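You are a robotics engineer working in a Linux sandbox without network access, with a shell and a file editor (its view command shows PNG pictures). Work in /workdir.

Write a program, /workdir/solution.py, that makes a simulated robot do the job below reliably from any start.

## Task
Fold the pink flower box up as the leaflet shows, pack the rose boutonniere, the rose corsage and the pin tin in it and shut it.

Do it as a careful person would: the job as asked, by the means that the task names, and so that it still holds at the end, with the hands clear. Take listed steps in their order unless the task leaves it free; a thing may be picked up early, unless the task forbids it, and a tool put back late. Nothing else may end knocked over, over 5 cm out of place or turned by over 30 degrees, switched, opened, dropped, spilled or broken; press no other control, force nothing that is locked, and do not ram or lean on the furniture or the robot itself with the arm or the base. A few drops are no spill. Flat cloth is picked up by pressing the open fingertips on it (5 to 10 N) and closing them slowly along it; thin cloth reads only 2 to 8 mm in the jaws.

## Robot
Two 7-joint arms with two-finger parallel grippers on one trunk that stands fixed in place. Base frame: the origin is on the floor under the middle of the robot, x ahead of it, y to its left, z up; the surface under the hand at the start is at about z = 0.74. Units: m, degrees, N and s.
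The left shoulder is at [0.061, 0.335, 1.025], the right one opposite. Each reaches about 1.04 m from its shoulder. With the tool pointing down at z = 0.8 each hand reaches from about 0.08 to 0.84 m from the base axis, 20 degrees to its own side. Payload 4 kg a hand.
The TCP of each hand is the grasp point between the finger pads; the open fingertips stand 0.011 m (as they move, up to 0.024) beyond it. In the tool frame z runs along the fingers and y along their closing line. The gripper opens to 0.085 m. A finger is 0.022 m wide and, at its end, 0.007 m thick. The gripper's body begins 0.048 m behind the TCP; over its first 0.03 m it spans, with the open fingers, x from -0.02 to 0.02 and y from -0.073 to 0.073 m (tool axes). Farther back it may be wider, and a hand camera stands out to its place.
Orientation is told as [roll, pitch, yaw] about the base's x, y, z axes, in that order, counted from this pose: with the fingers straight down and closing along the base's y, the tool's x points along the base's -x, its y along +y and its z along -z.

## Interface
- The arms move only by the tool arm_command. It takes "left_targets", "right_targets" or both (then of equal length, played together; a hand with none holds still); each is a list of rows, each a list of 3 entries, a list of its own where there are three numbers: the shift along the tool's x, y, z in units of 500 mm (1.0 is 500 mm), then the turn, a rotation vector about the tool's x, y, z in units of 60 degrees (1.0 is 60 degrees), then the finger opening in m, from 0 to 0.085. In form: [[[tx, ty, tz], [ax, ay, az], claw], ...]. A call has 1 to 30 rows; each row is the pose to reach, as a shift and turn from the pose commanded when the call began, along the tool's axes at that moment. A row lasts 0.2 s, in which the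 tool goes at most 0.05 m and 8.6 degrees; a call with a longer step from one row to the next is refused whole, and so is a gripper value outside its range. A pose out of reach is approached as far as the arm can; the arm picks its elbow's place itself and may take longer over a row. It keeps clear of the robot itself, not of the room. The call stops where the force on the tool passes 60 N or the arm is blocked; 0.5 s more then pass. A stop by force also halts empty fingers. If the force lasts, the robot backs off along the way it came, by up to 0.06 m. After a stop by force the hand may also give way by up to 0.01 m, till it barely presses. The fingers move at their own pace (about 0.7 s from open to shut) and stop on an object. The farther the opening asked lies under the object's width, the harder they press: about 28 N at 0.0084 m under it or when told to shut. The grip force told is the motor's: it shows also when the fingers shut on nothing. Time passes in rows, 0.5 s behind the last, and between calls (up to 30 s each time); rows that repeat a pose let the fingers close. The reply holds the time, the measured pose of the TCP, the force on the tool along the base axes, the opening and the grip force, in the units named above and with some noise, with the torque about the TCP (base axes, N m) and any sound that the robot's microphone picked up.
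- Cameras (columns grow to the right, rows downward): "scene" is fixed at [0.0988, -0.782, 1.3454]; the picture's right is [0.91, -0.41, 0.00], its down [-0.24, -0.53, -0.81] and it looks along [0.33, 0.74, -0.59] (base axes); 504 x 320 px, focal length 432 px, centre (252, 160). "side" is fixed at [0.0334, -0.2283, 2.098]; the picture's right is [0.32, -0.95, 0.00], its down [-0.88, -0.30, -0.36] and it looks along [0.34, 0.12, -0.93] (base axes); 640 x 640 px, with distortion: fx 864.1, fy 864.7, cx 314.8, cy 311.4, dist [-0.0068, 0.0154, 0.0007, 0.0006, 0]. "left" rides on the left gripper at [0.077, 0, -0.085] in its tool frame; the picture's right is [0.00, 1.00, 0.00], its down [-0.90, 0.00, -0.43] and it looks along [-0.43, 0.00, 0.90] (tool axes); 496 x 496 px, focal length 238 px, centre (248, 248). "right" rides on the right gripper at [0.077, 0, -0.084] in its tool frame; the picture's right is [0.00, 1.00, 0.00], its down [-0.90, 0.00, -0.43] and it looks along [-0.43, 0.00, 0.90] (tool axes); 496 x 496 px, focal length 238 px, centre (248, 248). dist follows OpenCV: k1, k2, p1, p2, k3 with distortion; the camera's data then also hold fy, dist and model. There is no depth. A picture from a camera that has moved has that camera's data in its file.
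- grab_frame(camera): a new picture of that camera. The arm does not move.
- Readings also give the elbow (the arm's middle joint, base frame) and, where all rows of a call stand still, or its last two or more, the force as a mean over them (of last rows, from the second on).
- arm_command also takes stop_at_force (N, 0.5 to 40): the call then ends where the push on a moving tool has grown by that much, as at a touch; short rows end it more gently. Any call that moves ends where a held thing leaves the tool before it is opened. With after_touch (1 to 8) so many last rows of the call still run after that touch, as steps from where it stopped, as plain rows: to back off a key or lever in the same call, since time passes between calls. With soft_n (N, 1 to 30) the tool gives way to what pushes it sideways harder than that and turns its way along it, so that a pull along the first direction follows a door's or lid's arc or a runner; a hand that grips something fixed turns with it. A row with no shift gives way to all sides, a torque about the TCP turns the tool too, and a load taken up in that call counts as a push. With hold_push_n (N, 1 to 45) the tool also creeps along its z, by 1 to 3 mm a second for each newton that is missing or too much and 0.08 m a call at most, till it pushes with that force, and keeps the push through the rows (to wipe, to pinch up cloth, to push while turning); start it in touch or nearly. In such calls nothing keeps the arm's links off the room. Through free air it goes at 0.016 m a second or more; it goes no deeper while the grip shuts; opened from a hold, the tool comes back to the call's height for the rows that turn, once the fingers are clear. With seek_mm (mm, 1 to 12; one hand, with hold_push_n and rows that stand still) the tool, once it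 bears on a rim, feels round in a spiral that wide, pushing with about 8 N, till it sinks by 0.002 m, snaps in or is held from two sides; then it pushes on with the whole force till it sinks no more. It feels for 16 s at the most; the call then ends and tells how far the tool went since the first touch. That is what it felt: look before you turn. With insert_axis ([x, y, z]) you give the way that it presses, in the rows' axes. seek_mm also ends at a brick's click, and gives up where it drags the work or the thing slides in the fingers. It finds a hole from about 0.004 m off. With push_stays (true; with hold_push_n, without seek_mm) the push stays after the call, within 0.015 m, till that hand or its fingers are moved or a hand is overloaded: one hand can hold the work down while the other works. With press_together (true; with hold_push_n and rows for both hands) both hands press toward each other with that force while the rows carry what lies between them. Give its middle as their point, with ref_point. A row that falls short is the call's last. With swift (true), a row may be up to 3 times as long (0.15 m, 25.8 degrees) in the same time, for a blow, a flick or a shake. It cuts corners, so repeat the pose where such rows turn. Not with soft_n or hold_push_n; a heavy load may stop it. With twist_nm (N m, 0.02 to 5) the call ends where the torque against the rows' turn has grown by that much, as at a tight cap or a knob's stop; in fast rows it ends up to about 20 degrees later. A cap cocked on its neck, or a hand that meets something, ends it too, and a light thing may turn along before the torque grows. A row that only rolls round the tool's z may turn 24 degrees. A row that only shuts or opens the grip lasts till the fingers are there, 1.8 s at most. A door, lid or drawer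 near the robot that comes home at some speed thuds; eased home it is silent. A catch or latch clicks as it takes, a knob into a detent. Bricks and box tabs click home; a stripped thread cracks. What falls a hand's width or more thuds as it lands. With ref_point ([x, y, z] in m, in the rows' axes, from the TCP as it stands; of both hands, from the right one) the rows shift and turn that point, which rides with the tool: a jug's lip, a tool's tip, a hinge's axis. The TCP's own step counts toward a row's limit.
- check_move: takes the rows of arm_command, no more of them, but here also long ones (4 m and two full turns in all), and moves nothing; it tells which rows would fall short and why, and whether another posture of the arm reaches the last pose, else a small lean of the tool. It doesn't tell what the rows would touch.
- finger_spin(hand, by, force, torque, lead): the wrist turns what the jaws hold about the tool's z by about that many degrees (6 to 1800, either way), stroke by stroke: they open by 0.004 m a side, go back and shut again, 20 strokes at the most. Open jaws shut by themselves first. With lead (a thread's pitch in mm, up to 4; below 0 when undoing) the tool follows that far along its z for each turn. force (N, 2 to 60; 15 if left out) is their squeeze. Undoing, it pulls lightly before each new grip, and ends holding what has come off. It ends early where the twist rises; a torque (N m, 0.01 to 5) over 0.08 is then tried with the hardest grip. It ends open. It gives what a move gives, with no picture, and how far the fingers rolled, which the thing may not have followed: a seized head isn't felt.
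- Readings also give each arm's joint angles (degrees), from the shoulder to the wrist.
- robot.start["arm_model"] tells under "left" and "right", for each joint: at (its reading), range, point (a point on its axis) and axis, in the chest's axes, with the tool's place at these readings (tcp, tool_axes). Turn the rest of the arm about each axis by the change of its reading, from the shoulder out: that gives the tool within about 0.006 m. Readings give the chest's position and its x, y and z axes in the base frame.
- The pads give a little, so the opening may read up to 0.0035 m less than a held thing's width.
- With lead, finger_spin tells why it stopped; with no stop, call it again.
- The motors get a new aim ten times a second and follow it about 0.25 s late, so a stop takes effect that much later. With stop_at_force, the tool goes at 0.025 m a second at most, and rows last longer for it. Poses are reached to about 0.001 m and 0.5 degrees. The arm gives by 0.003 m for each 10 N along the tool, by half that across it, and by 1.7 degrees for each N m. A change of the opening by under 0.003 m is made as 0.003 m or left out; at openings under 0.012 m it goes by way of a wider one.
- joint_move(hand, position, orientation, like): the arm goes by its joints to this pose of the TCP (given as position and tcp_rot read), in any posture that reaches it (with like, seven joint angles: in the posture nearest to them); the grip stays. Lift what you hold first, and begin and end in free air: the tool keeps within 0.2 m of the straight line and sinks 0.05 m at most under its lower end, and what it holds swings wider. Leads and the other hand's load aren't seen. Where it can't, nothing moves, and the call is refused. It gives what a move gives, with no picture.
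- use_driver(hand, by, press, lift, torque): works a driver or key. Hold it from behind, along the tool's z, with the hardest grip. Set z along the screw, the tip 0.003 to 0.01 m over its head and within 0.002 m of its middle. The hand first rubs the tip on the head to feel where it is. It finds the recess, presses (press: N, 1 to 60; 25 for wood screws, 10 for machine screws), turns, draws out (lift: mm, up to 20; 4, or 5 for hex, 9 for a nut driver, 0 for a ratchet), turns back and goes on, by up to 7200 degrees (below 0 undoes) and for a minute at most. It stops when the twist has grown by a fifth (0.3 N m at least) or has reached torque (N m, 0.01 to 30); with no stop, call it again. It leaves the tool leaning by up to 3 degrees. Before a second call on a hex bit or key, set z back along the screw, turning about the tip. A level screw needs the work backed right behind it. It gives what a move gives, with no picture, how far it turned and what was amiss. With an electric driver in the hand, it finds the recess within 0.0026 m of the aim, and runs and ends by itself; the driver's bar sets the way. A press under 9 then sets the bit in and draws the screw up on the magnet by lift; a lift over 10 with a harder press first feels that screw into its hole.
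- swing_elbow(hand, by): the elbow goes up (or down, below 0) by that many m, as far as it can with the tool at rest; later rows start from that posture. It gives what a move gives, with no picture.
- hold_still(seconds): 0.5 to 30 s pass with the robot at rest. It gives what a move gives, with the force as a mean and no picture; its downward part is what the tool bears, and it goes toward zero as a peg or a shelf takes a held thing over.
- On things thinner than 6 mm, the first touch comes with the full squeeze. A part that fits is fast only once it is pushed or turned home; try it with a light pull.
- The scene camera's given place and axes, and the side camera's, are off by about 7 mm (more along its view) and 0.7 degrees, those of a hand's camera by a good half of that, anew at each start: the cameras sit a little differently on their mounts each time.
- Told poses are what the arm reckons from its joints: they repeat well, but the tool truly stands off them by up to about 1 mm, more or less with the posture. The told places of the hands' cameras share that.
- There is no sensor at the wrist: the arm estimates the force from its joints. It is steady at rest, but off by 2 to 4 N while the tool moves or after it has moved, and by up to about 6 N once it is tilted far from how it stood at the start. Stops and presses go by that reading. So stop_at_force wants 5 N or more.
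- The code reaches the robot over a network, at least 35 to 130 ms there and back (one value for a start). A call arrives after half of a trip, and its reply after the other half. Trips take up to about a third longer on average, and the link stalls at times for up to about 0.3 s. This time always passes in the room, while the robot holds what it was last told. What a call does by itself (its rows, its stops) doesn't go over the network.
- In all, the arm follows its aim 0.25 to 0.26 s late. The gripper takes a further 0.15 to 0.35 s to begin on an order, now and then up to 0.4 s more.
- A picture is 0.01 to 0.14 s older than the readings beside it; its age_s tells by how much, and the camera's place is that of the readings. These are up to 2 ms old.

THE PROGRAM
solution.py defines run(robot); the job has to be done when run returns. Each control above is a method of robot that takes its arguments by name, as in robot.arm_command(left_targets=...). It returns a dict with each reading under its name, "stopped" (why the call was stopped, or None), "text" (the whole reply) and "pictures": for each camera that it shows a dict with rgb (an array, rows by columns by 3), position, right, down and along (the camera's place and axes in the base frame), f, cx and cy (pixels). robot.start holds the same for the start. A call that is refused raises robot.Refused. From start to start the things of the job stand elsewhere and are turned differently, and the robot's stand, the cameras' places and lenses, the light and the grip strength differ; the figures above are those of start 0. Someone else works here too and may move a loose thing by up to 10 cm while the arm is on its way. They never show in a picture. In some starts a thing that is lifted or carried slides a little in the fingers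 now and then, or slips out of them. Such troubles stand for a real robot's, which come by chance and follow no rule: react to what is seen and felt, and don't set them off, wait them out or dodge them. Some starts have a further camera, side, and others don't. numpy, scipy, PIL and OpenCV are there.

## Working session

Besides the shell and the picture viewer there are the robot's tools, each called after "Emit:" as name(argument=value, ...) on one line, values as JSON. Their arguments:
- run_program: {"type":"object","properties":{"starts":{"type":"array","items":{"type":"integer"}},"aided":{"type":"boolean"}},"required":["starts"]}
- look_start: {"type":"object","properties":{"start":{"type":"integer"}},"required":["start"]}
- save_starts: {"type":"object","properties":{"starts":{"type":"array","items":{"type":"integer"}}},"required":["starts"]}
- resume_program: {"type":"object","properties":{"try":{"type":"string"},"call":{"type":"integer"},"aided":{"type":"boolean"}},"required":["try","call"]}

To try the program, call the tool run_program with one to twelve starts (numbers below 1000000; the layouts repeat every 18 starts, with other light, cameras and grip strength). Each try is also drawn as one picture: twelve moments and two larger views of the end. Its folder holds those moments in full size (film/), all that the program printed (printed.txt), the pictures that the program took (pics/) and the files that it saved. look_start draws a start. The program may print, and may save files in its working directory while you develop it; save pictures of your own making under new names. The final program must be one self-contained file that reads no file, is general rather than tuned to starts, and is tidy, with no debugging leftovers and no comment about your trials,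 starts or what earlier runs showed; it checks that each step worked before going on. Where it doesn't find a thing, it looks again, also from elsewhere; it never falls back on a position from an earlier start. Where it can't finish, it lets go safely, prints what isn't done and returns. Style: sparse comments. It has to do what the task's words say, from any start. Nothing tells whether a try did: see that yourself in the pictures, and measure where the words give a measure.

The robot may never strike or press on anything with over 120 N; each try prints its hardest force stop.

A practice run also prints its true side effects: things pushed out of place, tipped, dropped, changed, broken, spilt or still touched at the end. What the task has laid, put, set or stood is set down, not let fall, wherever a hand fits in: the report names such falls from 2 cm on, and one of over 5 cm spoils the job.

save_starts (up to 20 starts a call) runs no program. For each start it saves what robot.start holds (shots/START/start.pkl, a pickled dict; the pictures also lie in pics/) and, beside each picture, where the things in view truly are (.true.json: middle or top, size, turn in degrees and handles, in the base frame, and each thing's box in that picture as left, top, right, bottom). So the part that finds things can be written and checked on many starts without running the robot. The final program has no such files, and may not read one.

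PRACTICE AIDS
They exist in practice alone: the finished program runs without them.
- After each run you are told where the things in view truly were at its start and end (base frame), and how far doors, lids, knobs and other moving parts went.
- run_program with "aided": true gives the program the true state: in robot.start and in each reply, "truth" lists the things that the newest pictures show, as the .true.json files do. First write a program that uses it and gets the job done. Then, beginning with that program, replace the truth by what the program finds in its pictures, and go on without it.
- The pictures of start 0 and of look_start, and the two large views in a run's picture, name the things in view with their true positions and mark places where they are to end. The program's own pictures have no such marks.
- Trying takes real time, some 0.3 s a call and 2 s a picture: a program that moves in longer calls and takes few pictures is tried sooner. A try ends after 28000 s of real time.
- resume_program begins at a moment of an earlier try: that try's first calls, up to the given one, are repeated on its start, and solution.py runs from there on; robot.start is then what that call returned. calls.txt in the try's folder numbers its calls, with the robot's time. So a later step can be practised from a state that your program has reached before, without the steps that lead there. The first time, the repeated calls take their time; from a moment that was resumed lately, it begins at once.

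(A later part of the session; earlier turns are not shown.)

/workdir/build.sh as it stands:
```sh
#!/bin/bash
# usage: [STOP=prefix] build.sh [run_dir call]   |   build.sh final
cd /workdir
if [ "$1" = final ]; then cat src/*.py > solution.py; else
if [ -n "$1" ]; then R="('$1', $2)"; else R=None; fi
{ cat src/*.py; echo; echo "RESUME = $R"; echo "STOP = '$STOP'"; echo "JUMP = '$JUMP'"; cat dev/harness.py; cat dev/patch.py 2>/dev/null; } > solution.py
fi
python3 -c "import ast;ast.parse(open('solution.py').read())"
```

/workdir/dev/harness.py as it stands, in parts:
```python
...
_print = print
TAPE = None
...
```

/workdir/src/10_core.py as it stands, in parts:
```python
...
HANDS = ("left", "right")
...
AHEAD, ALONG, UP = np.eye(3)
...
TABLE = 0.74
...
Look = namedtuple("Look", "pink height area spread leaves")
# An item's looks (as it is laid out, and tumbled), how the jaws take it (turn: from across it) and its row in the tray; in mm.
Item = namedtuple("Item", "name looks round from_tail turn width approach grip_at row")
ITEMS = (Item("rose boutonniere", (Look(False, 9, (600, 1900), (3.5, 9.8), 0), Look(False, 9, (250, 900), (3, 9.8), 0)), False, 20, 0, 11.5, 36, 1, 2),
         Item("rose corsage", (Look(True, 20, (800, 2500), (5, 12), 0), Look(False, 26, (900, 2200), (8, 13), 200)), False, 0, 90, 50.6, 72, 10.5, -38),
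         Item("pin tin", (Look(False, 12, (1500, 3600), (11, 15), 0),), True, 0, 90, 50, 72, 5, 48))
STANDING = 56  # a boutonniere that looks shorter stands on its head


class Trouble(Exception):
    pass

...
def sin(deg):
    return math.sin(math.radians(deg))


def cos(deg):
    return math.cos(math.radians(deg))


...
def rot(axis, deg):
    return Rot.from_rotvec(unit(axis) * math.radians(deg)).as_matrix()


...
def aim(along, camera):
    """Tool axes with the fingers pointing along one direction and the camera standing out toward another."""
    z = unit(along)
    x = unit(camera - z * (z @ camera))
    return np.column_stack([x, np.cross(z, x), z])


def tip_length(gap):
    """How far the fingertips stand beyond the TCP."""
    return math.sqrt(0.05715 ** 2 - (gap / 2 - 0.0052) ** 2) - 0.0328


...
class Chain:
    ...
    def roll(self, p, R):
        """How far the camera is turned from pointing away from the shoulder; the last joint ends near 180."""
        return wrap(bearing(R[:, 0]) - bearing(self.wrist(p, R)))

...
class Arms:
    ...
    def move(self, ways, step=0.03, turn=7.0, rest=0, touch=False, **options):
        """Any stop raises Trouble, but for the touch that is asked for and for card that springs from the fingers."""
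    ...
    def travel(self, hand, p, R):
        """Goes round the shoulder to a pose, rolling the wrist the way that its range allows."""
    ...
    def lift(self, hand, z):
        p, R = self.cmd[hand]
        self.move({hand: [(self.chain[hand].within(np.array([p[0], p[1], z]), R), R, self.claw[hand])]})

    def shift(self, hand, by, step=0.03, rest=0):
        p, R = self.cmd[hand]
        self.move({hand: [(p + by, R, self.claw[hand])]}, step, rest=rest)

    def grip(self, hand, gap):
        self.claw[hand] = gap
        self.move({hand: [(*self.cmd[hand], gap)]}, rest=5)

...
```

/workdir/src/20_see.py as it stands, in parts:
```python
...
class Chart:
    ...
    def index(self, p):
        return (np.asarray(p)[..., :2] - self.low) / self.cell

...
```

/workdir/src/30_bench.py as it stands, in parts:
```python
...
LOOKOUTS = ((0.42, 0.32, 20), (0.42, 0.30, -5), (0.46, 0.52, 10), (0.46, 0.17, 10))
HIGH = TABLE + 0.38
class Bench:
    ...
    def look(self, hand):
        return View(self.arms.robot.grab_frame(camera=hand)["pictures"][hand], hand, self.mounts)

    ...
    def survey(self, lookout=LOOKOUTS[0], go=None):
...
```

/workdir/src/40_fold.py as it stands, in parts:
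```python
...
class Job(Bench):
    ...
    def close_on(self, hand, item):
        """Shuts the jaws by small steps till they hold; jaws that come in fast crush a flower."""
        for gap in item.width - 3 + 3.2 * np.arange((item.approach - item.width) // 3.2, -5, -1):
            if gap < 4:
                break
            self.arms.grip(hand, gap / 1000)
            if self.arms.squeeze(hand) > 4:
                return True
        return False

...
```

```bash
cd /workdir; cat > dev/patch.py <<'E'


def exp(job):
    A = job.arms
    for hand in HANDS:
        A.lift(hand, HIGH)
    job.survey(LOOKOUTS[1], A.swing)
    item, hand, rng = ITEMS[1], 'left', np.random.default_rng(1)
    for seq in [(44,), (44,), (44,), (57, 44), (57, 44), (57, 44), (53, 44), (53, 44), (53, 44), (57, 45.5), (57, 45.5), (57, 42.5), (57, 42.5)]:
        t = TAPE.T[item.name]
        yaw = t['yaw'] - 4 + rng.uniform(-4, 4)
        axis = np.array([cos(yaw), sin(yaw), 0])
        spot = np.array([*t['centre'][:2], TABLE]) + np.r_[rng.uniform(-0.002, 0.002, 2), 0]
        R = min((aim(-UP, rot(UP, 90) @ axis * e) for e in (1, -1)), key=lambda R: abs(A.chain[hand].roll(spot, R)))
        p = spot + UP * (item.grip_at / 1000 + tip_length(item.width / 1000))
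        A.grip(hand, 0.072)
        A.travel(hand, p + 0.06 * UP, R)
        A.move({hand: [(p, R, A.claw[hand])]}, step=0.015, rest=1)
        n = TAPE.n
        for c in seq:
            A.grip(hand, c / 1000)
        A.shift(hand, 0.015 * UP, rest=1)
        g = ['%.1f/%.1f%s' % (r[hand + '_finger_gap'] * 1000, r[hand + '_grasp_force'], '!' * bool(r['stopped'])) for _, _, r in TAPE.log[n + len(seq) - 1:]]
        job.look(hand)
        with open('exp.txt', 'a') as f:
            _print(seq, *g, 'up' if TAPE.T[item.name]['centre'][2] > 0.76 else 'DOWN', end=' | ', file=f)
        A.shift(hand, -0.0145 * UP, step=0.008, rest=1)
        A.grip(hand, 0.072)
        A.shift(hand, 0.05 * UP)
        job.look(hand)


Job.steps = lambda self: [('exp', lambda: exp(self))]
E
./build.sh; grep -n "self.box" src/30_bench.py | sed -n 1,3p; grep -n "def survey" -A12 src/30_bench.py
```

```text
15:        self.box = self.ground = self.holding = self.coming = None
22:        return "right" if self.box.heading > 0 else "left"
36:            poses.append((box or self.box).pose(tip + corner, [0, -e * sin(a), -cos(a)], [0, e * cos(a), -sin(a)]))
152:    def survey(self, lookout=LOOKOUTS[0], go=None):
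153-        x, y, tilt = lookout
154-        A, middle = self.arms, np.clip(self.box.origin[1], -0.08, 0.08) if self.box else 0
155-        for hand in sorted(HANDS, key=lambda h: A.cmd[h][0][1] * A.chain[h].side):
156-            pose = np.array([x, middle + y * A.chain[hand].side, HIGH]), aim([sin(tilt), 0, -cos(tilt)], AHEAD)
157-            (go or A.travel)(hand, *pose)
158-            if abs(A.joints(hand)[2]) > 35:  # the upper arm winds up where it stands upright
159-                A.swing(hand, *pose)
160-            if A.claw[hand] and hand != self.arms.carrier:
161-                A.grip(hand, 0)
162-        return self.look_both()
163-
164-    def fit(self, views, box, angles):
```

Emit:
run_program(starts=[3,13,9], aided=true)

```text
start 3: the program ran to its end; ended at 216 s after 150 calls; force stops 0; side effects: corsage broken; picture: runs/067_start3/film.png
truly, at the start (base frame, m): pink flower box middle [0.612, -0.086, 0.741], turned 3.0 degrees; rose boutonniere middle [0.614, -0.345, 0.753], turned 2.0 degrees; pink flower box inside top [0.612, -0.084, 0.743], turned 3.0 degrees; rose corsage middle [0.554, 0.343, 0.755], turned -42.0 degrees; pin tin middle [0.463, -0.372, 0.75], turned -98.0 degrees; pink flower box left lid wing middle [0.496, 0.127, 0.741], turned to 0.0 degrees (shut 90.0, open 0.0); pink flower box lid middle [0.6, 0.13, 0.741], turned to 0.0 degrees (shut 90.0, open 0.0); pink flower box lid flap middle [0.595, 0.231, 0.741], turned to 0.0 degrees (shut 90.0, open 0.0); pink flower box left back ear middle [0.491, 0.015, 0.741], turned to 0.0 degrees (shut 90.0, open 0.0); pink flower box back wall middle [0.606, 0.025, 0.741], turned to -0.0 degrees (shut 90.0, open 0.0); pink flower box right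 lid wing middle [0.704, 0.139, 0.741], turned to 0.0 degrees (shut 90.0, open 0.0); pink flower box right back ear middle [0.722, 0.028, 0.741], turned to 0.0 degrees (shut 90.0, open 0.0); pink flower box left side middle [0.497, -0.092, 0.741], turned to -0.0 degrees (shut 90.0, open 0.0); pink flower box left front ear middle [0.503, -0.2, 0.741], turned to -0.0 degrees (shut 90.0, open 0.0); pink flower box inner wall middle [0.622, -0.261, 0.741], turned to -0.0 degrees (shut 90.0, open 0.0); pink flower box wall top middle [0.62, -0.229, 0.741], turned to -0.0 degrees (shut 90.0, open 0.0)
truly, at the end (base frame, m): pink flower box middle [0.612, -0.086, 0.741], turned 3.0 degrees; rose boutonniere middle [0.614, -0.345, 0.753], turned 2.0 degrees; pink flower box inside top [0.612, -0.084, 0.743], turned 3.0 degrees; rose corsage middle [0.548, 0.35, 0.755], turned -36.0 degrees; pin tin middle [0.463, -0.372, 0.75], turned -98.0 degrees; pink flower box lid flap middle [0.595, 0.231, 0.741], turned to 0.0 degrees (shut 90.0, open 0.0); pink flower box lid middle [0.6, 0.13, 0.741], turned to 0.0 degrees (shut 90.0, open 0.0); pink flower box left lid wing middle [0.496, 0.127, 0.741], turned to 0.0 degrees (shut 90.0, open 0.0); pink flower box right lid wing middle [0.704, 0.139, 0.741], turned to 0.0 degrees (shut 90.0, open 0.0); pink flower box back wall middle [0.606, 0.025, 0.741], turned to -0.0 degrees (shut 90.0, open 0.0); pink flower box left back ear middle [0.491, 0.015, 0.741], turned to 0.0 degrees (shut 90.0, open 0.0); pink flower box right back ear middle [0.722, 0.028, 0.741], turned to 0.0 degrees (shut 90.0, open 0.0); pink flower box left front ear middle [0.503, -0.2, 0.741], turned to -0.0 degrees (shut 90.0, open 0.0); pink flower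 box inner wall middle [0.622, -0.261, 0.741], turned to -0.0 degrees (shut 90.0, open 0.0); pink flower box wall top middle [0.62, -0.229, 0.741], turned to -0.0 degrees (shut 90.0, open 0.0); pink flower box left side middle [0.497, -0.092, 0.741], turned to -0.0 degrees (shut 90.0, open 0.0)
truly, parts that move: pink flower box left lid wing turns from 90 (shut) to 0 (open) degrees: 0 at the start, 0 to 0 on the way, 0 at the end; pink flower box lid turns from 90 (shut) to 0 (open) degrees: 0 at the start, 0 to 0 on the way, 0 at the end; pink flower box lid flap turns from 90 (shut) to 0 (open) degrees: 0 at the start, 0 to 0 on the way, 0 at the end; pink flower box left back ear turns from 90 (shut) to 0 (open) degrees: 0 at the start, 0 to 0 on the way, 0 at the end; pink flower box back wall turns from 90 (shut) to 0 (open) degrees: -0 at the start, -0 to -0 on the way, -0 at the end; pink flower box right lid wing turns from 90 (shut) to 0 (open) degrees: 0 at the start, 0 to 0 on the way, 0 at the end; pink flower box right back ear turns from 90 (shut) to 0 (open) degrees: 0 at the start, 0 to 0 on the way, 0 at the end; pink flower box left side turns from 90 (shut) to 0 (open) degrees: -0 at the start, -0 to -0 on the way, -0 at the end
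#150 The box is folded, packed and shut.

start 13: the program ran to its end; ended at 205 s after 149 calls; force stops 0; side effects: corsage broken; picture: runs/067_start13/film.png
truly, at the start (base frame, m): pink flower box middle [0.437, -0.073, 0.741], turned 8.0 degrees; rose boutonniere middle [0.556, -0.389, 0.753], turned -29.0 degrees; pink flower box inside top [0.436, -0.071, 0.743], turned 8.0 degrees; rose corsage middle [0.459, 0.35, 0.755], turned -93.0 degrees; pin tin middle [0.297, -0.38, 0.75], turned 111.0 degrees; pink flower box right back ear middle [0.536, 0.05, 0.741], turned to 0.0 degrees (shut 90.0, open 0.0); pink flower box right lid wing middle [0.509, 0.16, 0.741], turned to 0.0 degrees (shut 90.0, open 0.0); pink flower box back wall middle [0.421, 0.037, 0.741], turned to -0.0 degrees (shut 90.0, open 0.0); pink flower box right side middle [0.551, -0.056, 0.741], turned to -0.0 degrees (shut 90.0, open 0.0); pink flower box lid middle [0.406, 0.142, 0.741], turned to 0.0 degrees (shut 90.0, open 0.0); pink flower box inner wall middle [0.461, -0.246, 0.741], turned to -0.0 degrees (shut 90.0, open 0.0); pink flower box lid flap middle [0.392, 0.241, 0.741], turned to 0.0 degrees (shut 90.0, open 0.0); pink flower box wall top middle [0.457, -0.214, 0.741], turned to -0.0 degrees (shut 90.0, open 0.0); pink flower box left back ear middle [0.307, 0.018, 0.741], turned to 0.0 degrees (shut 90.0, open 0.0); pink flower box left lid wing middle [0.302, 0.13, 0.741], turned to 0.0 degrees (shut 90.0, open 0.0); pink flower box right front ear middle [0.566, -0.163, 0.741], turned to -0.0 degrees (shut 90.0, open 0.0)
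truly, at the end (base frame, m): pink flower box middle [0.437, -0.073, 0.741], turned 8.0 degrees; rose boutonniere middle [0.556, -0.389, 0.753], turned -29.0 degrees; pink flower box inside top [0.436, -0.071, 0.743], turned 8.0 degrees; rose corsage middle [0.458, 0.361, 0.755], turned -87.0 degrees; pin tin middle [0.297, -0.38, 0.75], turned 111.0 degrees; pink flower box lid flap middle [0.392, 0.241, 0.741], turned to 0.0 degrees (shut 90.0, open 0.0); pink flower box right lid wing middle [0.509, 0.16, 0.741], turned to 0.0 degrees (shut 90.0, open 0.0); pink flower box lid middle [0.406, 0.142, 0.741], turned to 0.0 degrees (shut 90.0, open 0.0); pink flower box left lid wing middle [0.302, 0.13, 0.741], turned to 0.0 degrees (shut 90.0, open 0.0); pink flower box right back ear middle [0.536, 0.05, 0.741], turned to 0.0 degrees (shut 90.0, open 0.0); pink flower box back wall middle [0.421, 0.037, 0.741], turned to -0.0 degrees (shut 90.0, open 0.0); pink flower box left back ear middle [0.307, 0.018, 0.741], turned to 0.0 degrees (shut 90.0, open 0.0); pink flower box inner wall middle [0.461, -0.246, 0.741], turned to -0.0 degrees (shut 90.0, open 0.0); pink flower box wall top middle [0.457, -0.214, 0.741], turned to -0.0 degrees (shut 90.0, open 0.0); pink flower box front wall middle [0.452, -0.182, 0.741], turned to -0.0 degrees (shut 90.0, open 0.0); pink flower box left front ear middle [0.337, -0.195, 0.741], turned to -0.0 degrees (shut 90.0, open 0.0)
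truly, parts that move: pink flower box right back ear turns from 90 (shut) to 0 (open) degrees: 0 at the start, 0 to 0 on the way, 0 at the end; pink flower box right lid wing turns from 90 (shut) to 0 (open) degrees: 0 at the start, 0 to 0 on the way, 0 at the end; pink flower box back wall turns from 90 (shut) to 0 (open) degrees: -0 at the start, -0 to -0 on the way, -0 at the end; pink flower box right side turns from 90 (shut) to 0 (open) degrees: -0 at the start, -0 to -0 on the way, -0 at the end; pink flower box lid turns from 90 (shut) to 0 (open) degrees: 0 at the start, 0 to 0 on the way, 0 at the end; pink flower box inner wall turns from 90 (shut) to 0 (open) degrees: -0 at the start, -0 to -0 on the way, -0 at the end; pink flower box lid flap turns from 90 (shut) to 0 (open) degrees: 0 at the start, 0 to 0 on the way, 0 at the end; pink flower box wall top turns from 90 (shut) to 0 (open) degrees: -0 at the start, -0 to -0 on the way, -0 at the end
#149 The box is folded, packed and shut.

start 9: the program ran to its end; ended at 207 s after 148 calls; force stops 0; side effects: none; picture: runs/067_start9/film.png
truly, at the start (base frame, m): pink flower box middle [0.34, -0.202, 0.741], turned -13.0 degrees; rose boutonniere middle [0.489, -0.494, 0.753], turned -27.0 degrees; pink flower box inside top [0.34, -0.2, 0.743], turned -13.0 degrees; rose corsage middle [0.322, 0.243, 0.755], turned 139.0 degrees; pin tin middle [0.586, -0.463, 0.75], turned 84.0 degrees; pink flower box lid middle [0.39, 0.009, 0.741], turned to 0.0 degrees (shut 90.0, open 0.0); pink flower box back wall middle [0.365, -0.094, 0.741], turned to -0.0 degrees (shut 90.0, open 0.0); pink flower box left lid wing middle [0.289, 0.036, 0.741], turned to 0.0 degrees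 (shut 90.0, open 0.0); pink flower box right lid wing middle [0.492, -0.012, 0.741], turned to 0.0 degrees (shut 90.0, open 0.0); pink flower box lid flap middle [0.413, 0.107, 0.741], turned to 0.0 degrees (shut 90.0, open 0.0); pink flower box left back ear middle [0.252, -0.07, 0.741], turned to 0.0 degrees (shut 90.0, open 0.0); pink flower box right back ear middle [0.477, -0.123, 0.741], turned to 0.0 degrees (shut 90.0, open 0.0); pink flower box left side middle [0.227, -0.175, 0.741], turned to -0.0 degrees (shut 90.0, open 0.0); pink flower box right side middle [0.453, -0.228, 0.741], turned to -0.0 degrees (shut 90.0, open 0.0); pink flower box right front ear middle [0.428, -0.333, 0.741], turned to -0.0 degrees (shut 90.0, open 0.0); pink flower box inner wall middle [0.3, -0.372, 0.741], turned to -0.0 degrees (shut 90.0, open 0.0)
truly, at the end (base frame, m): pink flower box middle [0.34, -0.202, 0.741], turned -13.0 degrees; rose boutonniere middle [0.489, -0.494, 0.753], turned -27.0 degrees; pink flower box inside top [0.34, -0.2, 0.743], turned -13.0 degrees; rose corsage middle [0.325, 0.239, 0.755], turned 143.0 degrees; pin tin middle [0.586, -0.463, 0.75], turned 84.0 degrees; pink flower box lid flap middle [0.413, 0.107, 0.741], turned to 0.0 degrees (shut 90.0, open 0.0); pink flower box left lid wing middle [0.289, 0.036, 0.741], turned to 0.0 degrees (shut 90.0, open 0.0); pink flower box lid middle [0.39, 0.009, 0.741], turned to 0.0 degrees (shut 90.0, open 0.0); pink flower box right lid wing middle [0.492, -0.012, 0.741], turned to 0.0 degrees (shut 90.0, open 0.0); pink flower box left back ear middle [0.252, -0.07, 0.741], turned to 0.0 degrees (shut 90.0, open 0.0); pink flower box back wall middle [0.365, -0.094, 0.741], turned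 to -0.0 degrees (shut 90.0, open 0.0); pink flower box right front ear middle [0.428, -0.333, 0.741], turned to -0.0 degrees (shut 90.0, open 0.0); pink flower box right side middle [0.453, -0.228, 0.741], turned to -0.0 degrees (shut 90.0, open 0.0); pink flower box front wall middle [0.314, -0.309, 0.741], turned to -0.0 degrees (shut 90.0, open 0.0); pink flower box wall top middle [0.307, -0.341, 0.741], turned to -0.0 degrees (shut 90.0, open 0.0); pink flower box right back ear middle [0.477, -0.123, 0.741], turned to 0.0 degrees (shut 90.0, open 0.0)
truly, parts that move: pink flower box lid turns from 90 (shut) to 0 (open) degrees: 0 at the start, 0 to 0 on the way, 0 at the end; pink flower box back wall turns from 90 (shut) to 0 (open) degrees: -0 at the start, -0 to -0 on the way, -0 at the end; pink flower box left lid wing turns from 90 (shut) to 0 (open) degrees: 0 at the start, 0 to 0 on the way, 0 at the end; pink flower box right lid wing turns from 90 (shut) to 0 (open) degrees: 0 at the start, 0 to 0 on the way, 0 at the end; pink flower box lid flap turns from 90 (shut) to 0 (open) degrees: 0 at the start, 0 to 0 on the way, 0 at the end; pink flower box left back ear turns from 90 (shut) to 0 (open) degrees: 0 at the start, 0 to 0 on the way, 0 at the end; pink flower box right back ear turns from 90 (shut) to 0 (open) degrees: 0 at the start, 0 to 0 on the way, 0 at the end; pink flower box left side turns from 90 (shut) to 0 (open) degrees: -0 at the start, -0 to -0 on the way, -0 at the end
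#148 The box is folded, packed and shut.
```

```bash
cd /workdir; for d in runs/067_*; do echo "== $d"; cat $d/exp.txt; echo; done
```

```text
== runs/067_start13
(44,) 47.2/11.5 47.2/11.7 up | (44,) 47.2/14.7 46.7/13.6 up | (44,) 47.2/11.7 47.2/12.0 up | (57, 44) 46.7/10.6 46.7/10.6 up | (57, 44) 47.2/11.1 47.2/10.8 up | (57, 44) 47.2/11.3 47.2/11.4 up | (53, 44) 46.7/11.0 46.7/10.9 up | (53, 44) 46.7/10.8 46.7/11.3 up | (53, 44) 47.2/11.8 47.2/10.7 up | (57, 45.5) 46.1/0.1! 46.1/0.0 46.1/0.2 up | (57, 45.5) 46.4/0.5 46.4/0.6 up | (57, 42.5) 44.5/5.7 44.5/5.2 up | (57, 42.5) 44.0/4.3 44.0/4.1 up | 
== runs/067_start3
(44,) 47.3/14.0 47.3/13.5 up | (44,) 47.3/13.7 47.3/13.3 up | (44,) 47.3/13.7 47.3/13.4 up | (57, 44) 47.3/11.0 47.3/10.4 up | (57, 44) 47.3/12.2 47.3/13.2 up | (57, 44) 47.3/10.8 47.3/10.6 up | (53, 44) 46.8/12.7 46.8/12.7 up | (53, 44) 47.3/11.0 47.3/10.9 up | (53, 44) 47.3/13.5 47.3/13.6 up | (57, 45.5) 48.1/0.1! 46.0/1.3 45.5/1.4 up | (57, 45.5) 46.0/1.9 46.0/1.4 up | (57, 42.5) 44.7/0.0! 43.2/2.4 43.2/2.9 up | (57, 42.5) 43.2/1.5 43.2/1.2 up | 
== runs/067_start9
(44,) 47.2/11.7 47.2/12.1 up | (44,) 47.2/13.1 47.2/12.3 up | (44,) 47.2/12.4 47.2/12.1 up | (57, 44) 47.2/9.4 47.2/9.3 up | (57, 44) 47.2/12.0 47.2/11.9 up | (57, 44) 47.5/10.6 47.5/10.6 up | (53, 44) 47.2/12.8 47.2/11.8 up | (53, 44) 47.2/10.8 47.2/10.1 up | (53, 44) 47.2/12.9 47.2/12.4 up | (57, 45.5) 47.2/4.9 47.2/4.8 up | (57, 45.5) 47.5/4.8 47.5/4.0 up | (57, 42.5) 46.1/13.0 46.1/12.7 up | (57, 42.5) 46.1/12.7 46.1/12.2 up | 
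```

```bash
cd /workdir; mv dev/patch.py old/patch_close.py; python3 - <<'E'
p='src/10_core.py'; s=open(p).read()
a=s.index("# An item's looks"); b=s.index("STANDING =")
s=s[:a]+'''# An item's looks (as it is laid out, and tumbled), how the jaws take it (turn: from across it) and its row in the tray; in mm.
# A rose is crushed by jaws that are asked to shut much farther than its width, and also by jaws that hunt just under it.
Item = namedtuple("Item", "name looks round from_tail turn width approach closings grip_at row")
ITEMS = (Item("rose boutonniere", (Look(False, 9, (600, 1900), (3.5, 9.8), 0), Look(False, 9, (250, 900), (3, 9.8), 0)),
              False, 20, 0, 11.5, 36, np.arange(30.9, 5, -3.2), 1, 2),
         Item("rose corsage", (Look(True, 20, (800, 2500), (5, 12), 0), Look(False, 26, (900, 2200), (8, 13), 200)),
              False, 0, 90, 50.6, 72, (43.5,), 10.5, -38),
         Item("pin tin", (Look(False, 12, (1500, 3600), (11, 15), 0),),
              True, 0, 90, 50, 72, (44,), 5, 48))
'''+s[b:]
open(p,'w').write(s)
p='src/40_fold.py'; s=open(p).read()
a=s.index('        """Shuts the jaws by small steps'); b=s.index("            self.arms.grip(hand, gap / 1000)\n            if self.arms.squeeze")
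s=s[:a]+'        for gap in item.closings:\n'+s[b:]
open(p,'w').write(s)
E
grep -n -A7 "def close_on" src/40_fold.py; grep -n "item ==\|item in\|item is\|\[item\]\|index(item" src/*.py; cp -r src old/src_g; ./build.sh
```

```text
301:    def close_on(self, hand, item):
302-        for gap in item.closings:
303-            self.arms.grip(hand, gap / 1000)
304-            if self.arms.squeeze(hand) > 4:
305-                return True
306-        return False
307-
308-    def look_into_tray(self, hand, item):
src/40_fold.py:15:        steps += [("packing the " + item.name, partial(self.pack, item)) for item in ITEMS]
```

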